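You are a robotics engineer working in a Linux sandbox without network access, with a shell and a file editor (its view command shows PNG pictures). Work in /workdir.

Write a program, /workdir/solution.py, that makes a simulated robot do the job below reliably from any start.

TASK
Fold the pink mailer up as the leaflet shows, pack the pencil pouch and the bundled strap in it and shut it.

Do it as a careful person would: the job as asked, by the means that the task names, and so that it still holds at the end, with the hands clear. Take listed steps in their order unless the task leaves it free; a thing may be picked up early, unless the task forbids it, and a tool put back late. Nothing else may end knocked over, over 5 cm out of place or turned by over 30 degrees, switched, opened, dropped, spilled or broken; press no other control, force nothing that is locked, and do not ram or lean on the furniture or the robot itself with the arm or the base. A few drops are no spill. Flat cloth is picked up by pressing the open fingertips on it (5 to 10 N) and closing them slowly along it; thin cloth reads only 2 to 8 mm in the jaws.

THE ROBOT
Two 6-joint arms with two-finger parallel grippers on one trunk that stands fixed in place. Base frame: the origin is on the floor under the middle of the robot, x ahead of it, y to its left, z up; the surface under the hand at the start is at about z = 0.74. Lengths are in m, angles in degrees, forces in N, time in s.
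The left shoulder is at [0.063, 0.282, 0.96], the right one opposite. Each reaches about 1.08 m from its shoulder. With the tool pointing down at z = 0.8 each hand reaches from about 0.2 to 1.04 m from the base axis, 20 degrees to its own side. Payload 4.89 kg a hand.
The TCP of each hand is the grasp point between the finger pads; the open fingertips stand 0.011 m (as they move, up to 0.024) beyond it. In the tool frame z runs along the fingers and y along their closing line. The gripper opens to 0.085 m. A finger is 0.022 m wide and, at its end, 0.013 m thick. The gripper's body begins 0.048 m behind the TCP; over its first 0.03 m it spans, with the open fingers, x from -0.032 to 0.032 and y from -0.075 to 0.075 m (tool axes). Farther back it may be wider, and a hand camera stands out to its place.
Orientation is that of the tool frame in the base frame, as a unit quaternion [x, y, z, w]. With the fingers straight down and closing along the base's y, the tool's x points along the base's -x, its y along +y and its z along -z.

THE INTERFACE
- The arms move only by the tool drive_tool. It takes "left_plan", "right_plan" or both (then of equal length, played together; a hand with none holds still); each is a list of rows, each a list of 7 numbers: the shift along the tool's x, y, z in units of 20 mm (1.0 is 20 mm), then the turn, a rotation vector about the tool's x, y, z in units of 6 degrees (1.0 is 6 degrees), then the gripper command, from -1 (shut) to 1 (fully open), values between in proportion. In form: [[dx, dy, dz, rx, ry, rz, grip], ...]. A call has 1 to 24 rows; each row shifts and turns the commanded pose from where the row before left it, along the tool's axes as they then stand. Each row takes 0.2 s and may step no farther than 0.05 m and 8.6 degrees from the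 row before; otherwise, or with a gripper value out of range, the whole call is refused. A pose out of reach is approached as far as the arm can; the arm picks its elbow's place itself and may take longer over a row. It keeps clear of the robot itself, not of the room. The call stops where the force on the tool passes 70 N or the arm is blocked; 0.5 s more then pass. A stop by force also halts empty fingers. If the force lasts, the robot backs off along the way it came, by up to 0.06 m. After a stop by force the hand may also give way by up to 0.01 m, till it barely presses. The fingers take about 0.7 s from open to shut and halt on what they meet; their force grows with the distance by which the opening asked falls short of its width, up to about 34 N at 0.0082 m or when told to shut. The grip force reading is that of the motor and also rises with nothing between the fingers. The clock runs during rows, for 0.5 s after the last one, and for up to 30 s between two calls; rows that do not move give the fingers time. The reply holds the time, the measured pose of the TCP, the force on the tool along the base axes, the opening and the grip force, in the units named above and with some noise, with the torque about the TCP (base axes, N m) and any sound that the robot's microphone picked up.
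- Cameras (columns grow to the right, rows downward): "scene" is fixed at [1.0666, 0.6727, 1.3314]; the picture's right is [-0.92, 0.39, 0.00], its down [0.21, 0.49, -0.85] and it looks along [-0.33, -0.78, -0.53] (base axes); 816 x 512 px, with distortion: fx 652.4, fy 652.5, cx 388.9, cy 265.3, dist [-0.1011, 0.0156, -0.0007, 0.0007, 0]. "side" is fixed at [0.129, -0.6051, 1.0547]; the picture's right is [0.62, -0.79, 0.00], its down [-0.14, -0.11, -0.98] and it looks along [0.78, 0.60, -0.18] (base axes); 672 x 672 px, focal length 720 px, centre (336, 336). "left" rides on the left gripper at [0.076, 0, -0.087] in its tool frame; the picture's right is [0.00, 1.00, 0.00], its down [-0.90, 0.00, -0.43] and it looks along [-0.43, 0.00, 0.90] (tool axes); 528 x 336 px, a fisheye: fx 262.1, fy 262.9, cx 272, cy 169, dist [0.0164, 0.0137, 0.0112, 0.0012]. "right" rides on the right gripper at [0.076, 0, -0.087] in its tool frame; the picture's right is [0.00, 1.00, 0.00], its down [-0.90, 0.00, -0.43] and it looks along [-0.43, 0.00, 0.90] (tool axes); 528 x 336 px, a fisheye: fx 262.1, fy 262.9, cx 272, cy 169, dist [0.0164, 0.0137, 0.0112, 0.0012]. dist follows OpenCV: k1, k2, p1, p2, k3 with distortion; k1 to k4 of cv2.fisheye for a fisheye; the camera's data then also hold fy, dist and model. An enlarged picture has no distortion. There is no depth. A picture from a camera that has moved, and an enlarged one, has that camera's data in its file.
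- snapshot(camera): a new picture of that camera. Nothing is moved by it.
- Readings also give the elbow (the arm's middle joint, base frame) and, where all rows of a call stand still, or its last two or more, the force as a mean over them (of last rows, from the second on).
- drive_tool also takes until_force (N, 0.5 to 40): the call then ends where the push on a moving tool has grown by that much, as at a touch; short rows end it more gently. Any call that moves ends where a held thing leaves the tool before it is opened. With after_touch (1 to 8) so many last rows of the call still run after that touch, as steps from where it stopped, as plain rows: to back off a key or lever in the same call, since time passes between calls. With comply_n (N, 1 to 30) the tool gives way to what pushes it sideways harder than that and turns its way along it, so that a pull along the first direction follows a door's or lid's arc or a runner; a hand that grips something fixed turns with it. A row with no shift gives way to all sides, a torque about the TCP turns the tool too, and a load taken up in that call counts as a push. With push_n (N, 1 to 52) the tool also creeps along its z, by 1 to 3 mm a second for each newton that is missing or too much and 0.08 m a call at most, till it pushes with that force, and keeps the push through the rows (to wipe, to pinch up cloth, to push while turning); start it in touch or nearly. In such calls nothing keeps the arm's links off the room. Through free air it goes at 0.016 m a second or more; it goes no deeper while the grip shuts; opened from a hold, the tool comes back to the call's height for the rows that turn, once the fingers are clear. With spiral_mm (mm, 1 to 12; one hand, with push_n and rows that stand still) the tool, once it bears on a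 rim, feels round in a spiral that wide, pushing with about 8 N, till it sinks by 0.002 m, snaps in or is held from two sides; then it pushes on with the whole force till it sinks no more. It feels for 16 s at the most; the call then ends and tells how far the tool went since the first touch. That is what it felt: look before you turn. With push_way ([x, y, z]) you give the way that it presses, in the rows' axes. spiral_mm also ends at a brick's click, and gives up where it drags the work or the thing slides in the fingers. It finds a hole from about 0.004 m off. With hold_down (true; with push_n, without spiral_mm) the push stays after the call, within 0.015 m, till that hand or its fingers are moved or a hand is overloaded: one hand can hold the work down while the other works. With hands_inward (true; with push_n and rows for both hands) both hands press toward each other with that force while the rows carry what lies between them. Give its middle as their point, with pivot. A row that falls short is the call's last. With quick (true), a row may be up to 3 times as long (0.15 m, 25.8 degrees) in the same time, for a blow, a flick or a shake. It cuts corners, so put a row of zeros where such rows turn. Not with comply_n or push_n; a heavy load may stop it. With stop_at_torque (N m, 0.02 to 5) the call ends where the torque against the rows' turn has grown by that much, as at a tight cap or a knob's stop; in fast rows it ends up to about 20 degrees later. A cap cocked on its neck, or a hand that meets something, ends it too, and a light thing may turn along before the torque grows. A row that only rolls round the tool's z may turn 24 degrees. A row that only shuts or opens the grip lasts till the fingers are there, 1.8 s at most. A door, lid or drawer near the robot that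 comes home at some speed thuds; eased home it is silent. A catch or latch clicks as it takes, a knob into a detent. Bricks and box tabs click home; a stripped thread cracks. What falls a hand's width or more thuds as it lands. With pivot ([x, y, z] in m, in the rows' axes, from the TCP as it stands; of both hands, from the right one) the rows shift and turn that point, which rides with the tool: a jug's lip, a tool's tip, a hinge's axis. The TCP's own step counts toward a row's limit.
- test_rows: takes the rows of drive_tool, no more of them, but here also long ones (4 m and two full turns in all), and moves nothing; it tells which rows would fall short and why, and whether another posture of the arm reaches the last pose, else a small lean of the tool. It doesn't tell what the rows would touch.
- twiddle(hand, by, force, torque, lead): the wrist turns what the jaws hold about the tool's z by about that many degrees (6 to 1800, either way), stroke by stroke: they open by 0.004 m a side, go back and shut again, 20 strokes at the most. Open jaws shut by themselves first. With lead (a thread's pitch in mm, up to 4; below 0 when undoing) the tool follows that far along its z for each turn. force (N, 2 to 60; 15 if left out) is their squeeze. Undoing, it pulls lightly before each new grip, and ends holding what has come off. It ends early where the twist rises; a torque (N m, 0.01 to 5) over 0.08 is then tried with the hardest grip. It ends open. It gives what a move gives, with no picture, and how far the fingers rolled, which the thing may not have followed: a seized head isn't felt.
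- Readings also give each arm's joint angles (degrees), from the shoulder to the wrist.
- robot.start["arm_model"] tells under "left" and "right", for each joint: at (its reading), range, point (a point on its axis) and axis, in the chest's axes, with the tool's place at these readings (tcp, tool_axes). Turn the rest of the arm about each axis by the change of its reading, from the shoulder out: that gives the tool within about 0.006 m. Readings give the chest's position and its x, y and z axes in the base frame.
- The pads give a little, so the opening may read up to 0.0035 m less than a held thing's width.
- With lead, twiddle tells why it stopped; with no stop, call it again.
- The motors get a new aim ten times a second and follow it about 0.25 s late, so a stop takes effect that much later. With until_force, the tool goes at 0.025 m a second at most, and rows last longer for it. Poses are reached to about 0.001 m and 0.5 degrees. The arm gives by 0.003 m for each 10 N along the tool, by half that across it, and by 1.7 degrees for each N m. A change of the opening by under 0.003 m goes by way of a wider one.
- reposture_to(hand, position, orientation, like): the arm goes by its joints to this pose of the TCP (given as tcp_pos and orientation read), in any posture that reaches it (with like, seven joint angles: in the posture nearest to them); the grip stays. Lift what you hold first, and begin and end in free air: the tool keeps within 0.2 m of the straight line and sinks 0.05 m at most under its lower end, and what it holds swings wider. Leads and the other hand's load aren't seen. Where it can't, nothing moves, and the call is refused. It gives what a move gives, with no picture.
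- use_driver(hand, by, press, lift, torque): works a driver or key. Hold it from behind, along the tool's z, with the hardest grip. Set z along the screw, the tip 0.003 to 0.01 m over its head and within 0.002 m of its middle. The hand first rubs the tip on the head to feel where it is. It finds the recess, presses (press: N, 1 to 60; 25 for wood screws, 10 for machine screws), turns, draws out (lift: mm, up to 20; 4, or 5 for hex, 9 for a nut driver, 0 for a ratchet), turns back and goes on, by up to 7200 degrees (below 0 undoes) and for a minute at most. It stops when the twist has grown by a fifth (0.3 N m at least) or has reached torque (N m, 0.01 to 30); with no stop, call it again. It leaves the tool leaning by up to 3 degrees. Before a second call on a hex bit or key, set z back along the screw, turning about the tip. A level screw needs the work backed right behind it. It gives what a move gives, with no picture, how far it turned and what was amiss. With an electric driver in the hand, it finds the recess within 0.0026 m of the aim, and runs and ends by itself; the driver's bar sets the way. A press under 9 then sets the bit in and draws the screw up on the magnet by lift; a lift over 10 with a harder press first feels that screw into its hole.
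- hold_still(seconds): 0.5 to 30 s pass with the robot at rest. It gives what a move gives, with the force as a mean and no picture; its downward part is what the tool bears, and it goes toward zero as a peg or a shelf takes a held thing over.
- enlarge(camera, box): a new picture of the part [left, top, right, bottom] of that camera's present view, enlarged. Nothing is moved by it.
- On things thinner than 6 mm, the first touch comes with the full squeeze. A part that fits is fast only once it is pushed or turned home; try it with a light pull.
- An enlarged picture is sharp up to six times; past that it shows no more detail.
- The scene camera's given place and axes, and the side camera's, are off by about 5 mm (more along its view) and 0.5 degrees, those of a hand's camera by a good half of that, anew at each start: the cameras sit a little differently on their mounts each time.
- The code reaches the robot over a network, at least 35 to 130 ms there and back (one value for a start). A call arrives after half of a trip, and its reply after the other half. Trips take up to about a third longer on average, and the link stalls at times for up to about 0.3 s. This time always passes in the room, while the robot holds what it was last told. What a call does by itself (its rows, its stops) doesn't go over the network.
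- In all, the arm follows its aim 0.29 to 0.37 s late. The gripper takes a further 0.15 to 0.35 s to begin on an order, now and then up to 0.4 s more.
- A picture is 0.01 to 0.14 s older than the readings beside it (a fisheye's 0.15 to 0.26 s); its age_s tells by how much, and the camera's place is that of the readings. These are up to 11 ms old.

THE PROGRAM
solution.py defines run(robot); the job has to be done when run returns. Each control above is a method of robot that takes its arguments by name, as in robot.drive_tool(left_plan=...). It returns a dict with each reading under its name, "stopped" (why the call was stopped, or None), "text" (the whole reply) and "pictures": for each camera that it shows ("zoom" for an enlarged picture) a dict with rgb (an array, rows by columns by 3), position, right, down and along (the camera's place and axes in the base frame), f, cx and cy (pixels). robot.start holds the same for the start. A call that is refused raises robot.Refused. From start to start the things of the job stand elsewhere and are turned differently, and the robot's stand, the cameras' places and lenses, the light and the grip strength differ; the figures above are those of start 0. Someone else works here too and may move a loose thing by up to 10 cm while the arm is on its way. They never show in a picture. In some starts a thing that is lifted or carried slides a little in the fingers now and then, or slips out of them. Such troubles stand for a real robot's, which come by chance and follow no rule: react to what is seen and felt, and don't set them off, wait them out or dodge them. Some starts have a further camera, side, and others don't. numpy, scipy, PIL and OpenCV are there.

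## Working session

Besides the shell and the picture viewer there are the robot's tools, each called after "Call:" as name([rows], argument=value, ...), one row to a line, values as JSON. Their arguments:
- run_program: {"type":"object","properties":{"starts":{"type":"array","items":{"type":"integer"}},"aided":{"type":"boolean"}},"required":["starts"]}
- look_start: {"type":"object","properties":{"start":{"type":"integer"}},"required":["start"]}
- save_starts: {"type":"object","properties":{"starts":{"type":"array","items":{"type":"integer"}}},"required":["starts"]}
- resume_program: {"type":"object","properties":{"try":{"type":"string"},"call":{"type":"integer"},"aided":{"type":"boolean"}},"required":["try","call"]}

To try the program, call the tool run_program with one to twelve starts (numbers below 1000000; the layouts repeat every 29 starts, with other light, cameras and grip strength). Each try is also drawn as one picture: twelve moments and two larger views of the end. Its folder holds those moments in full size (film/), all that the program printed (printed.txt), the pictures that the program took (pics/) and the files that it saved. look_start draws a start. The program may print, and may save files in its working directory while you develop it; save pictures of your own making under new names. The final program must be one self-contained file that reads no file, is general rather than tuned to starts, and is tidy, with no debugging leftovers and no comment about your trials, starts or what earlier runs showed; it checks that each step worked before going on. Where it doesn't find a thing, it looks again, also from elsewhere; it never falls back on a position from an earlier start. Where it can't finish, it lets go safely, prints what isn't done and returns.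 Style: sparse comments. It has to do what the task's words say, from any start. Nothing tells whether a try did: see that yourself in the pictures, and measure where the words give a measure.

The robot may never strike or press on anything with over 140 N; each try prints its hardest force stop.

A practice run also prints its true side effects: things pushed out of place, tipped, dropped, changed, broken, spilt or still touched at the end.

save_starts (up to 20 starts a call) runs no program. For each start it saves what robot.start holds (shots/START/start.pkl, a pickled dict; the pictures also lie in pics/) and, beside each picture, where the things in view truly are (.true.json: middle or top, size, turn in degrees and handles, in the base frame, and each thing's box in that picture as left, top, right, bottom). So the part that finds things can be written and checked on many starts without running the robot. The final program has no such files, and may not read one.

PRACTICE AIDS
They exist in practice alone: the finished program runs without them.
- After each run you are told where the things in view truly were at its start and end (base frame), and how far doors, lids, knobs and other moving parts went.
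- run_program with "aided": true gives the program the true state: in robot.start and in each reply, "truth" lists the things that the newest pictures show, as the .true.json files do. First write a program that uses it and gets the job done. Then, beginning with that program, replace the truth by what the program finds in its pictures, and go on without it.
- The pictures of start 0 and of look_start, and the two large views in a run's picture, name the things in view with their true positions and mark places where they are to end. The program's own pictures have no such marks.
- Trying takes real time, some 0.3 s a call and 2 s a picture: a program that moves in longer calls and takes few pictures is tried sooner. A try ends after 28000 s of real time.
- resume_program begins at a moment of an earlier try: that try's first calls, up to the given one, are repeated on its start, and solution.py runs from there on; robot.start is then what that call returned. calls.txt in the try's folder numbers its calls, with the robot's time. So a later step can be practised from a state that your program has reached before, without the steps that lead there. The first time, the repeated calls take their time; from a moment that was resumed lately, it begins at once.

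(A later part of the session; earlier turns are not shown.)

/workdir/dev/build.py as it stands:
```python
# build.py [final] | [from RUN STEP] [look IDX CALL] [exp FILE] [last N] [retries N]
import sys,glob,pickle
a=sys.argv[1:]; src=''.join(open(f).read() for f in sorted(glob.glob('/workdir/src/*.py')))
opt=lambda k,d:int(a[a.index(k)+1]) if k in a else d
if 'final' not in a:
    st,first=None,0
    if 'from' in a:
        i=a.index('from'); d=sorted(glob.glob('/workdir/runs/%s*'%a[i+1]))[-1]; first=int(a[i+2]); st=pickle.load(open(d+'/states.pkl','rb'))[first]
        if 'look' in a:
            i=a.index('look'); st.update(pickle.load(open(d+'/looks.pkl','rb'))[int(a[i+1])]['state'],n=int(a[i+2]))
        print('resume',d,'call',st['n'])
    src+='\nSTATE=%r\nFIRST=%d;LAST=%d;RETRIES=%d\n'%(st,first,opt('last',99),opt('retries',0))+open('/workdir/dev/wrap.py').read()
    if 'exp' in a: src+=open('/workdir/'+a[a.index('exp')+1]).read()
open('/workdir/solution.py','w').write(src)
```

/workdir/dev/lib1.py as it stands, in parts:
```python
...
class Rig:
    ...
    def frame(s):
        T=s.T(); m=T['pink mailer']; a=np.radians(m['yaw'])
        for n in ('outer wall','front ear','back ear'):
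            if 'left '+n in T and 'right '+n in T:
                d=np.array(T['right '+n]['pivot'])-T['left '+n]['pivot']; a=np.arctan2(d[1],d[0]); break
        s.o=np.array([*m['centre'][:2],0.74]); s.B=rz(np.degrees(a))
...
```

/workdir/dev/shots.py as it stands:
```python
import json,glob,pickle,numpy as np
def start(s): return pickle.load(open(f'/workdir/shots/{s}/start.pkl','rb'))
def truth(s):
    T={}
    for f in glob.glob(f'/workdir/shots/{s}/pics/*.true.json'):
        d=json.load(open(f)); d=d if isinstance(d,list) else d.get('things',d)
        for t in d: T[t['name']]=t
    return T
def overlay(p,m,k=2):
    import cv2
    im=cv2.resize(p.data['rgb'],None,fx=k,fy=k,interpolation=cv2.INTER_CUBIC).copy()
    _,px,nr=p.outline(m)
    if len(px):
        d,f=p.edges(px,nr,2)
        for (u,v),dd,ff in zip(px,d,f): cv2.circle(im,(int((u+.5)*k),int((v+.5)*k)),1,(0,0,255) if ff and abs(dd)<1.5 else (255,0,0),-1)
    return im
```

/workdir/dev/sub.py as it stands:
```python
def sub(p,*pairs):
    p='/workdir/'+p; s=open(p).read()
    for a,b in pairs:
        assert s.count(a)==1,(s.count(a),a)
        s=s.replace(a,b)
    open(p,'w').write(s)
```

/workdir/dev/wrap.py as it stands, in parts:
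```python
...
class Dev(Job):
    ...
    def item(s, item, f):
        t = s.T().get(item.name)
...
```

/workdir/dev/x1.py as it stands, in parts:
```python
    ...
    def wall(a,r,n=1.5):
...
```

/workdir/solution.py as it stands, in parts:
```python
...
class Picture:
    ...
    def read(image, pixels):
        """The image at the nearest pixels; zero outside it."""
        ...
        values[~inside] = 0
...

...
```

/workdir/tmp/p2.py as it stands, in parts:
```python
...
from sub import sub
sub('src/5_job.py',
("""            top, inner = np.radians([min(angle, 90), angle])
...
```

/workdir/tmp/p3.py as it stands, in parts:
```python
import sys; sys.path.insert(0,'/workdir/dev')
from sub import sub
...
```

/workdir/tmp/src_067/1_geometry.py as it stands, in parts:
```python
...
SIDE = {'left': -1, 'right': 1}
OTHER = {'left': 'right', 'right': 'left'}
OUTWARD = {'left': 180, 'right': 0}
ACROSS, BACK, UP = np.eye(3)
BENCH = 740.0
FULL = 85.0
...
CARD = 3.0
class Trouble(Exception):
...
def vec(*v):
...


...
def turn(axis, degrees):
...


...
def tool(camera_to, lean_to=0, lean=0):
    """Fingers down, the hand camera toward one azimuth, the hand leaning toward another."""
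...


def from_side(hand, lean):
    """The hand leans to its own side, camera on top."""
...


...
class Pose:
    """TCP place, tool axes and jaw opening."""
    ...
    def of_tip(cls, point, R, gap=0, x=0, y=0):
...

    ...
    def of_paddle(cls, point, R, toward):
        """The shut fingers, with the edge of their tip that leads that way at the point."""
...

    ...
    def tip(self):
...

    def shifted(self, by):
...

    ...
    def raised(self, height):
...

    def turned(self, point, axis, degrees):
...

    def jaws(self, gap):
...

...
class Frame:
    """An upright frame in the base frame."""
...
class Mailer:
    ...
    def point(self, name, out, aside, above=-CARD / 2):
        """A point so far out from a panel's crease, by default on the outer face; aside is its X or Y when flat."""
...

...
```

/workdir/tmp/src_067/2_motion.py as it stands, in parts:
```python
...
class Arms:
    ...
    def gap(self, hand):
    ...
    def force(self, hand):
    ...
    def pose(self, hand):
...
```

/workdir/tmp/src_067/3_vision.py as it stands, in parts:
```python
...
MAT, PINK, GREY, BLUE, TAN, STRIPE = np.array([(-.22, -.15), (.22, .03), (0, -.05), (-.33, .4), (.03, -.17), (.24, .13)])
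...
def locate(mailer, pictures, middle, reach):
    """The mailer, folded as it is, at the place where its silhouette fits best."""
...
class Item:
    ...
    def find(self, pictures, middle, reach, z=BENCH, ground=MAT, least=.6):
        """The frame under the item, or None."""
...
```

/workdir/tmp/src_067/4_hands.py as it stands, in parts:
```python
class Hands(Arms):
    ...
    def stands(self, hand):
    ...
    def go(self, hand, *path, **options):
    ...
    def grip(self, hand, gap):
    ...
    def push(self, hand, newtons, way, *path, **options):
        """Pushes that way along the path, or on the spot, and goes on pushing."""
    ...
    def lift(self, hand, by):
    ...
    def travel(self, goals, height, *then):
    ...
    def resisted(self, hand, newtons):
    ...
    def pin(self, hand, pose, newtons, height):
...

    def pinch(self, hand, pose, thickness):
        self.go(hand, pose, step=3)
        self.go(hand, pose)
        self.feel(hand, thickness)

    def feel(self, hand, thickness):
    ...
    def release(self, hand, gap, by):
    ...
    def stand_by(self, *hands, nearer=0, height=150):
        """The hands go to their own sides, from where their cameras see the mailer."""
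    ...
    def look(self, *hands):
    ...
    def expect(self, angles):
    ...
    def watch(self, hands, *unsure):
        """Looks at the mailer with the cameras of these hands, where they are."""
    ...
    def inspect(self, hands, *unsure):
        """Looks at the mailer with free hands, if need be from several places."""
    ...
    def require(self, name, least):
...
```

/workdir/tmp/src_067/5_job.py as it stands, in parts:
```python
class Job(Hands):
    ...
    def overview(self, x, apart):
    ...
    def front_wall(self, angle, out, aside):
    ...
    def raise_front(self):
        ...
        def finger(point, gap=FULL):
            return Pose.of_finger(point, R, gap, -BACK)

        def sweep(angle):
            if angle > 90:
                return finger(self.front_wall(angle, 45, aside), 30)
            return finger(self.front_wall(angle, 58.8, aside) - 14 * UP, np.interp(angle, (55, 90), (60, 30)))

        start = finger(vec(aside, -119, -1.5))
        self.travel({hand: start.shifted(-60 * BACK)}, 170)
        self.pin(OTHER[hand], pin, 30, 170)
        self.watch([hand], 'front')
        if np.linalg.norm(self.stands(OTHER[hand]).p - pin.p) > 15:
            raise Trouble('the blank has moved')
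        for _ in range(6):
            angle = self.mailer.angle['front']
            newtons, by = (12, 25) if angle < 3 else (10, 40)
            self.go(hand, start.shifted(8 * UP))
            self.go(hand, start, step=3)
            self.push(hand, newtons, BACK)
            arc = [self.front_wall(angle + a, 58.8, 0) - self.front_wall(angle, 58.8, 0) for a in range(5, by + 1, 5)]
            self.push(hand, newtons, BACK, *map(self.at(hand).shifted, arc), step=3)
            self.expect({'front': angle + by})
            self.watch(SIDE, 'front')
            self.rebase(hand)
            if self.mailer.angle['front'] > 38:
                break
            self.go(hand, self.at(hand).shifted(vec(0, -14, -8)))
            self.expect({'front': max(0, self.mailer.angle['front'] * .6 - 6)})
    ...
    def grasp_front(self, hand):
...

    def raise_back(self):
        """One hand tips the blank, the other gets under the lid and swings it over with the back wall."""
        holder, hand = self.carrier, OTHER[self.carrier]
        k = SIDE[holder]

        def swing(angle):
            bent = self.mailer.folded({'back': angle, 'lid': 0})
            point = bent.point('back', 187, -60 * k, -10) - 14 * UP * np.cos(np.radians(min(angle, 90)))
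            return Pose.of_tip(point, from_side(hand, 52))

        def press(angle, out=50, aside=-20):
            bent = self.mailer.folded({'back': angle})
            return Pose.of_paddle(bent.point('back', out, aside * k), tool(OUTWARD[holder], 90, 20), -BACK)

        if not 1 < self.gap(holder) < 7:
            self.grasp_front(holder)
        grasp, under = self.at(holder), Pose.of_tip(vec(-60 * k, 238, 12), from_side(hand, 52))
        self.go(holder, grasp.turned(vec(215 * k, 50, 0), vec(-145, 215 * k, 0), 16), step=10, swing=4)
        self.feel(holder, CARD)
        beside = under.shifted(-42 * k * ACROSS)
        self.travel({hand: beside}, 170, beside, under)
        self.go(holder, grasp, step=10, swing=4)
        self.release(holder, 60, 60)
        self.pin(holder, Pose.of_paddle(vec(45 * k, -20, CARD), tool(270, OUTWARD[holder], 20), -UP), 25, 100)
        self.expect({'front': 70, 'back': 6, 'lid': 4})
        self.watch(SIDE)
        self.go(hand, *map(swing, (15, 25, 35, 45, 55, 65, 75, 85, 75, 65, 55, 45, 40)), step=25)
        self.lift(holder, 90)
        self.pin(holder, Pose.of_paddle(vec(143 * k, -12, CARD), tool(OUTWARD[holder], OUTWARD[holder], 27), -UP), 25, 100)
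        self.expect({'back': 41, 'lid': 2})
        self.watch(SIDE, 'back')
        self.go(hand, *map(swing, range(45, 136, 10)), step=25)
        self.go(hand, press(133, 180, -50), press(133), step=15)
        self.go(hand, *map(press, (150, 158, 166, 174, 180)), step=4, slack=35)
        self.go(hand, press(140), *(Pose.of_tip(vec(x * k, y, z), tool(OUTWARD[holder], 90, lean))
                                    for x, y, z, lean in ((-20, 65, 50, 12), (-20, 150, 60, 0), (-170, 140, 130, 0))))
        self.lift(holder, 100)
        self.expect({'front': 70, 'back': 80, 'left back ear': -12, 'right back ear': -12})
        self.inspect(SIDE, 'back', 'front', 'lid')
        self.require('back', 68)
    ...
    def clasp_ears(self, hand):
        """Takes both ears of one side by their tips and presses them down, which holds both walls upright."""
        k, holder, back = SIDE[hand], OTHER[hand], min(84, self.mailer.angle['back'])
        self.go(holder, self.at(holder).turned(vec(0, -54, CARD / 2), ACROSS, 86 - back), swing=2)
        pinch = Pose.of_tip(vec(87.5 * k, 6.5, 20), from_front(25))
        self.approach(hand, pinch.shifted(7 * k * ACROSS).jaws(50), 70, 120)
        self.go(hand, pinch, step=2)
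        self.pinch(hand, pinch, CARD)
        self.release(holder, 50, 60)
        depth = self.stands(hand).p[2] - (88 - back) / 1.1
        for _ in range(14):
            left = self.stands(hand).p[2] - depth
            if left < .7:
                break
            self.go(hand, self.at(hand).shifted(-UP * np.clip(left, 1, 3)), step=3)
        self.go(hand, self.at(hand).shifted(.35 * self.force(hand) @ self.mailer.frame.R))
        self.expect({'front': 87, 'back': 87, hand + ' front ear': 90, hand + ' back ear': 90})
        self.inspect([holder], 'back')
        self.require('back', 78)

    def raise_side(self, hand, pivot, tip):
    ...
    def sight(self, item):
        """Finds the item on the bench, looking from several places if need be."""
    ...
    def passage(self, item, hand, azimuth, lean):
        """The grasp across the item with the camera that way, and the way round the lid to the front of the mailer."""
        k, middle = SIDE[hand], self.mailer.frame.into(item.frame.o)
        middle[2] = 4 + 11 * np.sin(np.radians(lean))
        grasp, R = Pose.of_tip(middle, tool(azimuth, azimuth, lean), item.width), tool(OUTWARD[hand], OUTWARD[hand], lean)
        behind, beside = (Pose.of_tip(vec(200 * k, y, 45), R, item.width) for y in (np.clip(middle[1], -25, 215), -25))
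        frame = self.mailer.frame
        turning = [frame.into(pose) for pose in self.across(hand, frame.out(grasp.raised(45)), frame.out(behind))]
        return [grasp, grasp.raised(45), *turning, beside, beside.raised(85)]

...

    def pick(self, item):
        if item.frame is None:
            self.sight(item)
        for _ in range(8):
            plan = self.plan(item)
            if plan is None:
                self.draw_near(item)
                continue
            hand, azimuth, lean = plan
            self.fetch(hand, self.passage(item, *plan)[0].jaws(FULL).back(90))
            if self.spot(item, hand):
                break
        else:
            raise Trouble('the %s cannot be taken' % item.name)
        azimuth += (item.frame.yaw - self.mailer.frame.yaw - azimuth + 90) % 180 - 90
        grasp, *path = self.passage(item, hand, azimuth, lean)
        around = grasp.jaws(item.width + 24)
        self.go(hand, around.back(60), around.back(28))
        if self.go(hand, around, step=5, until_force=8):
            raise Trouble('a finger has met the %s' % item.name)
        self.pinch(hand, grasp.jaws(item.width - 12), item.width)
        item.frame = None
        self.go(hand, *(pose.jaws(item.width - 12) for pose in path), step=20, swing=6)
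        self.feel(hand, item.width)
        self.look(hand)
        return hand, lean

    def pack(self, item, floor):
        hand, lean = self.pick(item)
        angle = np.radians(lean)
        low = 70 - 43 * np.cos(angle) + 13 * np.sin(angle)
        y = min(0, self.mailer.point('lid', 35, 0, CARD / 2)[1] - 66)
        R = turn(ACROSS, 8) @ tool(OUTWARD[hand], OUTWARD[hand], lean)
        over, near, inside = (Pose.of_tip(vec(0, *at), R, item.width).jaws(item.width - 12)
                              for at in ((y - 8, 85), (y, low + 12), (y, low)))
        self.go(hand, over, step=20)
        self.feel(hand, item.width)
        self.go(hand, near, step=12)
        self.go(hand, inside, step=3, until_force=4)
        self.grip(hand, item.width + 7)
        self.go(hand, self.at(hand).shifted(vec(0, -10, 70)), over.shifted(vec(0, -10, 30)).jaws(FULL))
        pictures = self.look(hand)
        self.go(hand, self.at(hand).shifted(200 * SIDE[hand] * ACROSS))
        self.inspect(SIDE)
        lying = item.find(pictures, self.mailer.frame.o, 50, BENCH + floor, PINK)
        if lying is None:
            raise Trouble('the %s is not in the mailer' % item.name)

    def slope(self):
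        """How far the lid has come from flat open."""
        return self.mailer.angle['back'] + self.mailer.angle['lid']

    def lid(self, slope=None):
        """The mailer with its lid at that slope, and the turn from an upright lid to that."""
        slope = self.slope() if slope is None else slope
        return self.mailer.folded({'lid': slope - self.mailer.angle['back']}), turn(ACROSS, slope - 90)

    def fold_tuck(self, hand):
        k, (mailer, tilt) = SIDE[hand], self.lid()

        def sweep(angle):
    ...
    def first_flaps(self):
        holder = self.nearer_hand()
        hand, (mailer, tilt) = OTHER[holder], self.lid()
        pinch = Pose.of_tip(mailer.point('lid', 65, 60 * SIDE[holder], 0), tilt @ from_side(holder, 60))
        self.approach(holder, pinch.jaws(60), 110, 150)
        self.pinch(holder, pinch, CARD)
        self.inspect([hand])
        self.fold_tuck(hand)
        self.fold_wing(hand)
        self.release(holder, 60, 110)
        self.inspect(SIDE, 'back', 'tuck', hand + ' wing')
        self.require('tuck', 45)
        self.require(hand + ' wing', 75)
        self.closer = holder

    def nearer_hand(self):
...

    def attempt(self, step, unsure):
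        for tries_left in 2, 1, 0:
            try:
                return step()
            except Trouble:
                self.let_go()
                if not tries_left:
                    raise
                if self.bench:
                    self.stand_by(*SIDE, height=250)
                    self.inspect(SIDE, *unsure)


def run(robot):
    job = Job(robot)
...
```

```bash
cd /workdir && cat > tmp/edit1.py <<'EOF'
import sys; sys.path.insert(0,'/workdir/dev')
from sub import sub
sub('src/5_job.py',
# raise_front
('''        start = finger(vec(aside, -119, -1.5))
        self.travel({hand: start.shifted(-60 * BACK)}, 170)
        self.pin(OTHER[hand], pin, 30, 170)
        self.watch([hand], 'front')
        if np.linalg.norm(self.stands(OTHER[hand]).p - pin.p) > 15:
            raise Trouble('the blank has moved')
        for _ in range(6):
            angle = self.mailer.angle['front']
            newtons, by = (12, 25) if angle < 3 else (10, 40)
            self.go(hand, start.shifted(8 * UP))
            self.go(hand, start, step=3)
            self.push(hand, newtons, BACK)
''','''        self.travel({hand: finger(vec(aside, -179, 0))}, 170)
        self.pin(OTHER[hand], pin, 30, 170)
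        self.watch([hand], 'front')
        if np.linalg.norm(self.stands(OTHER[hand]).p - pin.p) > 15:
            raise Trouble('the blank has moved')
        for _ in range(6):
            angle = self.mailer.angle['front']
            edge = self.front_wall(angle, 58.8, aside)
            start = finger(edge - vec(0, 6, min(edge[2] + 1.5, 14)))
            self.go(hand, start.shifted(vec(0, -angle / 2, 8)))
            if angle > 38:
                break
            newtons, by = (12, 25) if angle < 3 else (10, 40)
            self.go(hand, start, step=3)
            self.push(hand, newtons, BACK)
'''),
# raise_back
('''        if not 1 < self.gap(holder) < 7:
            self.grasp_front(holder)
        grasp, under = self.at(holder), Pose.of_tip(vec(-60 * k, 238, 12), from_side(hand, 52))
        self.go(holder, grasp.turned(vec(215 * k, 50, 0), vec(-145, 215 * k, 0), 16), step=10, swing=4)
        self.feel(holder, CARD)
        beside = under.shifted(-42 * k * ACROSS)
        self.travel({hand: beside}, 170, beside, under)
        self.go(holder, grasp, step=10, swing=4)
        self.release(holder, 60, 60)
        self.pin(holder, Pose.of_paddle(vec(45 * k, -20, CARD), tool(270, OUTWARD[holder], 20), -UP), 25, 100)
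        self.expect({'front': 70, 'back': 6, 'lid': 4})
        self.watch(SIDE)
        self.go(hand, *map(swing, (15, 25, 35, 45, 55, 65, 75, 85, 75, 65, 55, 45, 40)), step=25)
        self.lift(holder, 90)
        self.pin(holder, Pose.of_paddle(vec(143 * k, -12, CARD), tool(OUTWARD[holder], OUTWARD[holder], 27), -UP), 25, 100)
        self.expect({'back': 41, 'lid': 2})
        self.watch(SIDE, 'back')
''','''        if self.mailer.angle['back'] < 20:
            self.get_under_lid(hand)
            self.pin(holder, Pose.of_paddle(vec(45 * k, -20, CARD), tool(270, OUTWARD[holder], 20), -UP), 25, 100)
            self.watch(SIDE)
            self.go(hand, *map(swing, (15, 25, 35, 45, 55, 65, 75, 85, 75, 65, 55, 45, 40)), step=25)
            self.lift(holder, 90)
            self.expect({'back': 41, 'lid': 2})
        else:
            beside = swing(min(45, self.mailer.angle['back'] - 12)).shifted(-100 * k * ACROSS)
            self.travel({hand: beside}, 170, beside, beside.shifted(100 * k * ACROSS))
        self.pin(holder, Pose.of_paddle(vec(143 * k, -12, CARD), tool(OUTWARD[holder], OUTWARD[holder], 27), -UP), 25, 100)
        self.watch(SIDE, 'back')
'''),
('''    def raise_back(self):
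        """One hand tips the blank, the other gets under the lid and swings it over with the back wall."""
''','''    def get_under_lid(self, hand):
        """The other hand tips the blank by its front wall, so that the shut fingers can slip under the lid."""
        holder, k = OTHER[hand], -SIDE[hand]
        if not 1 < self.gap(holder) < 7:
            self.grasp_front(holder)
        grasp, under = self.at(holder), Pose.of_tip(vec(-60 * k, 238, 12), from_side(hand, 52))
        self.go(holder, grasp.turned(vec(215 * k, 50, 0), vec(-145, 215 * k, 0), 16), step=10, swing=4)
        self.feel(holder, CARD)
        beside = under.shifted(-42 * k * ACROSS)
        self.travel({hand: beside}, 170, beside, under)
        self.go(holder, grasp, step=10, swing=4)
        self.release(holder, 60, 60)
        self.expect({'front': 70, 'back': 6, 'lid': 4})

    def raise_back(self):
        """One hand holds the blank down, the other swings the lid over with the back wall and presses the crease."""
'''),
# clasp_ears
('''        depth = self.stands(hand).p[2] - (88 - back) / 1.1
        for _ in range(14):
            left = self.stands(hand).p[2] - depth
            if left < .7:
                break
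            self.go(hand, self.at(hand).shifted(-UP * np.clip(left, 1, 3)), step=3)
        self.go(hand, self.at(hand).shifted(.35 * self.force(hand) @ self.mailer.frame.R))
        self.expect({'front': 87, 'back': 87, hand + ' front ear': 90, hand + ' back ear': 90})
        self.inspect([holder], 'back')
        self.require('back', 78)
''','''        for _ in range(3):
            self.sink(hand, (88 - back) / 1.1)
            self.expect({'front': 87, 'back': 87, hand + ' front ear': 90, hand + ' back ear': 90})
            self.inspect([holder], 'back')
            back = self.mailer.angle['back']
            if back > 85:
                break
        self.require('back', 78)
'''),
# pack
('''        self.feel(hand, item.width)
        self.look(hand)
        return hand, lean

    def pack(self, item, floor):
        hand, lean = self.pick(item)
        angle = np.radians(lean)
        low = 70 - 43 * np.cos(angle) + 13 * np.sin(angle)
        y = min(0, self.mailer.point('lid', 35, 0, CARD / 2)[1] - 66)
        R = turn(ACROSS, 8) @ tool(OUTWARD[hand], OUTWARD[hand], lean)
        over, near, inside = (Pose.of_tip(vec(0, *at), R, item.width).jaws(item.width - 12)
                              for at in ((y - 8, 85), (y, low + 12), (y, low)))
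        self.go(hand, over, step=20)
        self.feel(hand, item.width)
        self.go(hand, near, step=12)
        self.go(hand, inside, step=3, until_force=4)
        self.grip(hand, item.width + 7)
        self.go(hand, self.at(hand).shifted(vec(0, -10, 70)), over.shifted(vec(0, -10, 30)).jaws(FULL))
        pictures = self.look(hand)
        self.go(hand, self.at(hand).shifted(200 * SIDE[hand] * ACROSS))
        self.inspect(SIDE)
        lying = item.find(pictures, self.mailer.frame.o, 50, BENCH + floor, PINK)
        if lying is None:
            raise Trouble('the %s is not in the mailer' % item.name)
''','''        self.feel(hand, item.width)
        x, y, z = self.pose(hand).tip()
        held = Frame(x, y, self.mailer.frame.yaw + OUTWARD[hand], z - grasp.tip()[2])
        return hand, lean, item.slid(*self.look(hand), held)

    def packed(self, item, floor, hand):
        """Looks into the mailer. Tells whether the item lies there."""
        over = Pose.of_tip(vec(0, -22, 115), turn(ACROSS, 8) @ tool(OUTWARD[hand]), FULL)
        self.go(hand, over)
        pictures = self.look(hand)
        self.go(hand, over.shifted(200 * SIDE[hand] * ACROSS))
        self.inspect(SIDE)
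        return item.find(pictures, self.mailer.frame.o, 50, BENCH + floor, PINK) is not None

    def pack(self, item, floor):
        if item.frame is None:
            hand = self.nearer_hand()
            self.travel({hand: Pose.of_tip(vec(200 * SIDE[hand], -22, 115), tool(OUTWARD[hand]), FULL)}, 115)
            if self.packed(item, floor, hand):
                return
            self.sight(item)
        hand, lean, slid = self.pick(item)
        angle = np.radians(lean)
        low = 70 - 43 * np.cos(angle) + 13 * np.sin(angle)
        x, y = -SIDE[hand] * slid, min(0, self.mailer.point('lid', 35, 0, CARD / 2)[1] - 66)
        R = turn(ACROSS, 8) @ tool(OUTWARD[hand], OUTWARD[hand], lean)
        over, near, inside = (Pose.of_tip(vec(x, *at), R, item.width).jaws(item.width - 12)
                              for at in ((y - 8, 95), (y, low + 12), (y, low)))
        self.go(hand, over, step=20)
        self.feel(hand, item.width)
        self.go(hand, near, step=12)
        self.go(hand, inside, step=3, until_force=4)
        self.grip(hand, item.width + 7)
        self.go(hand, self.at(hand).shifted(vec(0, -10, 70)))
        if not self.packed(item, floor, hand):
            raise Trouble('the %s is not in the mailer' % item.name)
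'''),
('''    def pick(self, item):
        if item.frame is None:
            self.sight(item)
        for _ in range(8):
''','''    def pick(self, item):
        """Brings the item beside the mailer. Returns the hand, its lean and how far the item has slid in it."""
        for _ in range(8):
'''),
("behind, beside = (Pose.of_tip(vec(200 * k, y, 45), R, item.width) for y in (np.clip(middle[1], -25, 215), -25))",
 "behind, beside = (Pose.of_tip(vec(200 * k, y, 45), R, item.width) for y in (np.clip(middle[1], -25, 215), -25))"),
("beside, beside.raised(85)]","beside, beside.raised(95)]"),
# first_flaps
('''        holder = self.nearer_hand()
        hand, (mailer, tilt)''','''        holder = self.closer = self.closer or self.nearer_hand()
        hand, (mailer, tilt)'''),
('''        self.require(hand + ' wing', 75)
        self.closer = holder
''','''        self.require(hand + ' wing', 75)
'''),
# attempt
('''    def attempt(self, step, unsure):''','''    def recover(self, unsure):
        """Finds the mailer anew, from above if it is not where it was."""
        self.stand_by(*SIDE, height=250)
        try:
            self.inspect(SIDE, *unsure)
        except Trouble:
            self.mailer = locate(self.mailer, self.overview(680, 230), (640, 0, -80), (230, 330, 100))
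            self.inspect(SIDE, *unsure)

    def attempt(self, step, unsure):'''),
('''                    self.stand_by(*SIDE, height=250)
                    self.inspect(SIDE, *unsure)


def run''','''                    self.recover(unsure)


def run'''),
)
sub('src/4_hands.py',
('''    def pinch(self, hand, pose, thickness):''','''    def sink(self, hand, by):
        """Presses what the hand holds down by that much, then takes the load off."""
        depth = self.stands(hand).p[2] - by
        for _ in range(14):
            left = self.stands(hand).p[2] - depth
            if left < .7 or self.resisted(hand, 34):
                break
            self.go(hand, self.at(hand).shifted(-UP * np.clip(left, 1, 3)), step=3)
        self.go(hand, self.at(hand).shifted(.35 * self.force(hand) @ self.mailer.frame.R))

    def pinch(self, hand, pose, thickness):'''))
EOF
python tmp/edit1.py && bash dev/g.sh 067 'clasp_ears' 'xxxx' 150 | awk '{print $1,$2,$3,$4,$5,$6,$7,$8,$9,$10,$11,$12,$13,$14}' | head -60; cat dev/g.sh; ls runs | tail -12
```

```text
/workdir/runs/067_start0/log.txt: #135 clasp_ears:959 r [30 -57 34] w2.7 F [2 -1 10] 1.1 0.0
/workdir/runs/067_start0/log.txt: #136 clasp_ears:961 l [-94 -24 86] w50.4 F [-0 0 -0] 1.1 0.0
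/workdir/runs/067_start0/log.txt: #137 clasp_ears:961 l [-95 6 22] w50.4 F [-1 -0 0] 1.1 0.0
/workdir/runs/067_start0/log.txt: #138 clasp_ears:962 l [-87 7 20] w3.0 F [-0 2 0] 0.1 0.0
/workdir/runs/067_start0/log.txt: #139 clasp_ears:963 l [-87 7 20] w3.0 F [0 1 2] 0.1 0.0
/workdir/runs/067_start0/log.txt: #140 clasp_ears:963 l [-87 7 20] w3.0 F [0 1 2] 0.1 0.0
/workdir/runs/067_start0/log.txt: #141 clasp_ears:964 r [31 -58 37] w49.6 F [-0 -0 0] 0.1 0.0
/workdir/runs/067_start0/log.txt: #142 clasp_ears:964 r [62 -62 84] w49.6 F [-0 1 0] 0.1 0.0
/workdir/runs/067_start0/log.txt: #143 clasp_ears:970 l [-87 7 20] w3.0 F [0 1 8] 0.1 0.0
/workdir/runs/067_start0/log.txt: #144 clasp_ears:970 l [-87 7 20] w3.0 F [-0 -1 12] 0.1 0.0
/workdir/runs/067_start0/log.txt: #145 clasp_ears:970 l [-87 6 17] w3.0 F [0 -2 15] 0.1 0.0
/workdir/runs/067_start0/log.txt: #146 clasp_ears:970 l [-87 6 17] w3.0 F [0 -4 14] 0.1 0.0
/workdir/runs/067_start0/log.txt: #147 clasp_ears:971 l [-87 5 16] w3.4 F [1 2 5] 0.0 -1.0
/workdir/runs/067_start0/log.txt: #148 clasp_ears:973 r [220 -31 172] w0.0 F [1 1 0] 0.0 -1.0
/workdir/runs/067_start0/log.txt:SEE #150 L17 clasp_ears:973 True [0.85, 0.85] 0.6 -0.8 y0.1 t0 | f=87 b=87
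/workdir/runs/067_start1/log.txt: #126 clasp_ears:959 r [30 -58 34] w3.1 F [-1 1 9] -0.5 -1.3
/workdir/runs/067_start1/log.txt: #127 clasp_ears:961 l [-95 -23 86] w50.0 F [0 -0 0] -0.5 -1.3
/workdir/runs/067_start1/log.txt: #128 clasp_ears:961 l [-95 6 22] w50.0 F [-0 -0 0] -0.5 -1.3
/workdir/runs/067_start1/log.txt: #129 clasp_ears:962 l [-88 7 19] w3.3 F [-2 -1 -0] -0.5 -1.3
/workdir/runs/067_start1/log.txt: #130 clasp_ears:963 l [-87 7 20] w3.3 F [-2 -0 0] -0.5 -1.3
/workdir/runs/067_start1/log.txt: #131 clasp_ears:963 l [-88 7 20] w3.3 F [-1 1 1] -0.5 -1.3
/workdir/runs/067_start1/log.txt: #132 clasp_ears:964 r [32 -59 37] w50.3 F [0 -0 0] -0.5 -1.3
/workdir/runs/067_start1/log.txt: #133 clasp_ears:964 r [61 -64 84] w50.3 F [-0 -1 -1] -0.5 -1.3
/workdir/runs/067_start1/log.txt: #134 clasp_ears:970 l [-87 7 19] w2.6 F [-0 -0 5] 0.4 -1.5
/workdir/runs/067_start1/log.txt: #135 clasp_ears:970 l [-87 7 19] w3.2 F [-2 -1 8] 0.4 -1.5
/workdir/runs/067_start1/log.txt: #136 clasp_ears:970 l [-86 7 19] w3.2 F [-1 -4 16] 0.4 -1.5
/workdir/runs/067_start1/log.txt: #137 clasp_ears:970 l [-86 7 18] w3.2 F [-1 -4 17] 0.4 -1.5
/workdir/runs/067_start1/log.txt: #138 clasp_ears:970 l [-87 6 17] w3.2 F [-2 -3 15] 0.4 -1.5
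/workdir/runs/067_start1/log.txt: #139 clasp_ears:971 l [-87 6 16] w2.8 F [1 1 4] 0.4 -1.5
/workdir/runs/067_start1/log.txt: #140 clasp_ears:973 r [220 -30 171] w0.0 F [-0 -0 0] 0.4 -1.5
/workdir/runs/067_start1/log.txt:SEE #142 L16 clasp_ears:973 True [0.89, 0.89] -0.9 0.4 y-0.5 t0 | f=86 b=86
/workdir/runs/067_start14/log.txt: #134 clasp_ears:959 r [29 -58 33] w2.6 F [0 -1 4] -1.8 -0.5
/workdir/runs/067_start14/log.txt: #135 clasp_ears:961 l [-97 -26 90] w50.0 F [-1 1 0] -1.8 -0.5
/workdir/runs/067_start14/log.txt: #136 clasp_ears:961 l [-92 4 21] w50.0 F [-0 1 0] -1.8 -0.5
/workdir/runs/067_start14/log.txt: #137 clasp_ears:962 l [-87 7 18] w3.5 F [-3 1 -1] -0.8 -0.7
/workdir/runs/067_start14/log.txt: #138 clasp_ears:963 l [-87 7 18] w3.5 F [-3 1 -0] -0.8 -0.7
/workdir/runs/067_start14/log.txt: #139 clasp_ears:963 l [-87 7 18] w3.5 F [-2 1 0] -0.8 -0.7
/workdir/runs/067_start14/log.txt: #140 clasp_ears:964 r [31 -58 36] w50.1 F [0 0 -0] 0.1 -0.9
/workdir/runs/067_start14/log.txt: #141 clasp_ears:964 r [57 -63 84] w50.1 F [-0 -0 0] 0.4 0.1
/workdir/runs/067_start14/log.txt: #142 clasp_ears:970 l [-86 8 18] w2.7 F [-0 -4 7] 1.6 0.8
/workdir/runs/067_start14/log.txt: #143 clasp_ears:970 l [-86 8 17] w3.2 F [-2 -2 10] 1.6 0.8
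/workdir/runs/067_start14/log.txt: #144 clasp_ears:970 l [-86 7 14] w2.9 F [-1 -4 11] 1.6 0.8
/workdir/runs/067_start14/log.txt: #145 clasp_ears:970 l [-86 8 13] w2.9 F [0 -4 10] 1.6 0.8
/workdir/runs/067_start14/log.txt: #146 clasp_ears:971 l [-87 7 13] w3.4 F [1 1 2] 1.6 0.8
/workdir/runs/067_start14/log.txt: #147 clasp_ears:973 r [224 -32 172] w0.0 F [0 0 0] 0.4 0.1
/workdir/runs/067_start14/log.txt:SEE #149 L17 clasp_ears:973 True [0.82, 0.82] -0.7 -0.6 y-0.2 t0 | f=88 b=87
/workdir/runs/067_start2/log.txt: #135 clasp_ears:959 r [29 -57 32] w2.9 F [-1 0 -0] 0.1 0.7
/workdir/runs/067_start2/log.txt: #136 clasp_ears:961 l [-97 -24 89] w49.7 F [-1 -0 -0] 0.1 0.7
/workdir/runs/067_start2/log.txt: #137 clasp_ears:961 l [-93 5 22] w49.7 F [0 0 -0] 0.1 0.7
/workdir/runs/067_start2/log.txt: #138 clasp_ears:962 l [-88 7 18] w3.1 F [-1 -0 -0] 0.1 0.7
/workdir/runs/067_start2/log.txt: #139 clasp_ears:963 l [-87 7 19] w2.8 F [-1 -1 -2] 0.1 0.7
/workdir/runs/067_start2/log.txt: #140 clasp_ears:963 l [-87 6 20] w2.8 F [-1 1 -4] 0.1 0.7
/workdir/runs/067_start2/log.txt: #141 clasp_ears:964 r [30 -57 34] w50.3 F [0 -0 0] 0.1 -0.3
/workdir/runs/067_start2/log.txt: #142 clasp_ears:964 r [59 -61 86] w50.3 F [-0 1 -0] 0.1 -0.3
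/workdir/runs/067_start2/log.txt: #143 clasp_ears:970 l [-87 6 19] w2.8 F [-0 0 1] 0.1 -0.3
/workdir/runs/067_start2/log.txt: #144 clasp_ears:970 l [-87 6 18] w2.8 F [-1 -1 4] 0.1 -0.3
/workdir/runs/067_start2/log.txt: #145 clasp_ears:970 l [-87 6 18] w2.8 F [-1 -2 6] 0.1 -0.3
/workdir/runs/067_start2/log.txt: #146 clasp_ears:970 l [-87 6 18] w2.8 F [-1 -1 8] 0.1 -0.3
/workdir/runs/067_start2/log.txt: #147 clasp_ears:970 l [-87 6 18] w3.1 F [1 -0 10] 0.1 -0.3
/workdir/runs/067_start2/log.txt: #148 clasp_ears:970 l [-87 6 18] w2.7 F [-1 -3 13] 0.1 -0.3
# g.sh RUN PATTERN [DROP-regex] [width]: matching log lines, short
grep -E "$2" /workdir/runs/$1*/log.txt | sed -E 's/^ +//; s/#([0-9]+) [^ ]*\/([a-z_]+:[0-9]+)/#\1 \2/; s/(L[0-9]+) [^ ]*\/([a-z_]+:[0-9]+)/\1 \2/; s/\. +/ /g; s/\.\]/]/g; s/\[ +/[/g; s/stopped in row.*/STOP/; s/box //; s/ +$//' | sed -E "s/ (${3:-zzz})=[-0-9()]+//g" | cut -c1-${4:-160}
066_start10
066_start14
066_start2
066_start8
067_start0
067_start1
067_start14
067_start2
067_start4
067_start6
067_start7
067_start9
```

```bash
cd /workdir && python - <<'EOF'
import sys; sys.path.insert(0,'/workdir/dev')
from sub import sub
sub('src/5_job.py',("Pose.of_tip(vec(0, -22, 115), turn","Pose.of_tip(vec(0, -30, 115), turn"),("vec(200 * SIDE[hand], -22, 115)","vec(200 * SIDE[hand], -30, 115)"))
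EOF
python dev/build.py retries 4 && python -m pyflakes solution.py 2>/dev/null | head; python -c "import ast;ast.parse(open('solution.py').read())"; (timeout 500 python dev/mock.py 3 2>&1 | tail -5 | cut -c1-200)
```

```text
  File "/workdir/dev/mock.py", line 56, in pick
    s.robot.obst.pop(item.name); r=super().pick(item); item.find=lambda *a:Frame(*s.mailer.frame.o[:2],s.mailer.frame.yaw); s.picks=getattr(s,'picks',[])+[r]; return r
                                   ~~~~~~~~~~~~^^^^^^
  File "<string>", line 1172, in pick
TypeError: Item.slid() missing 1 required positional argument: 'frame'
```

```bash
cd /workdir && grep -n "look\|sight\|spot" dev/mock.py | cut -c1-220
```

```text
48:    def look(s,*h): return []
51:    def spot(s,item,hand): return True
```

```bash
cd /workdir && sed -i 's/    def look(s,\*h): return \[\]/    def look(s,*h): return [None]/; s/s.robot.obst.pop(item.name); r=super/s.robot.obst.pop(item.name); item.slid=lambda *a:0; r=super/' dev/mock.py && (timeout 500 python dev/mock.py 3 2>&1 | tail -5 | cut -c1-200)
```

```text
3 at [665. 120.] -90.0 right [('left', 12, 0), ('right', 0, 0)] calls 263 t500
     acking the pouch | left box 2 ('fol', ['pack:1201'])
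```

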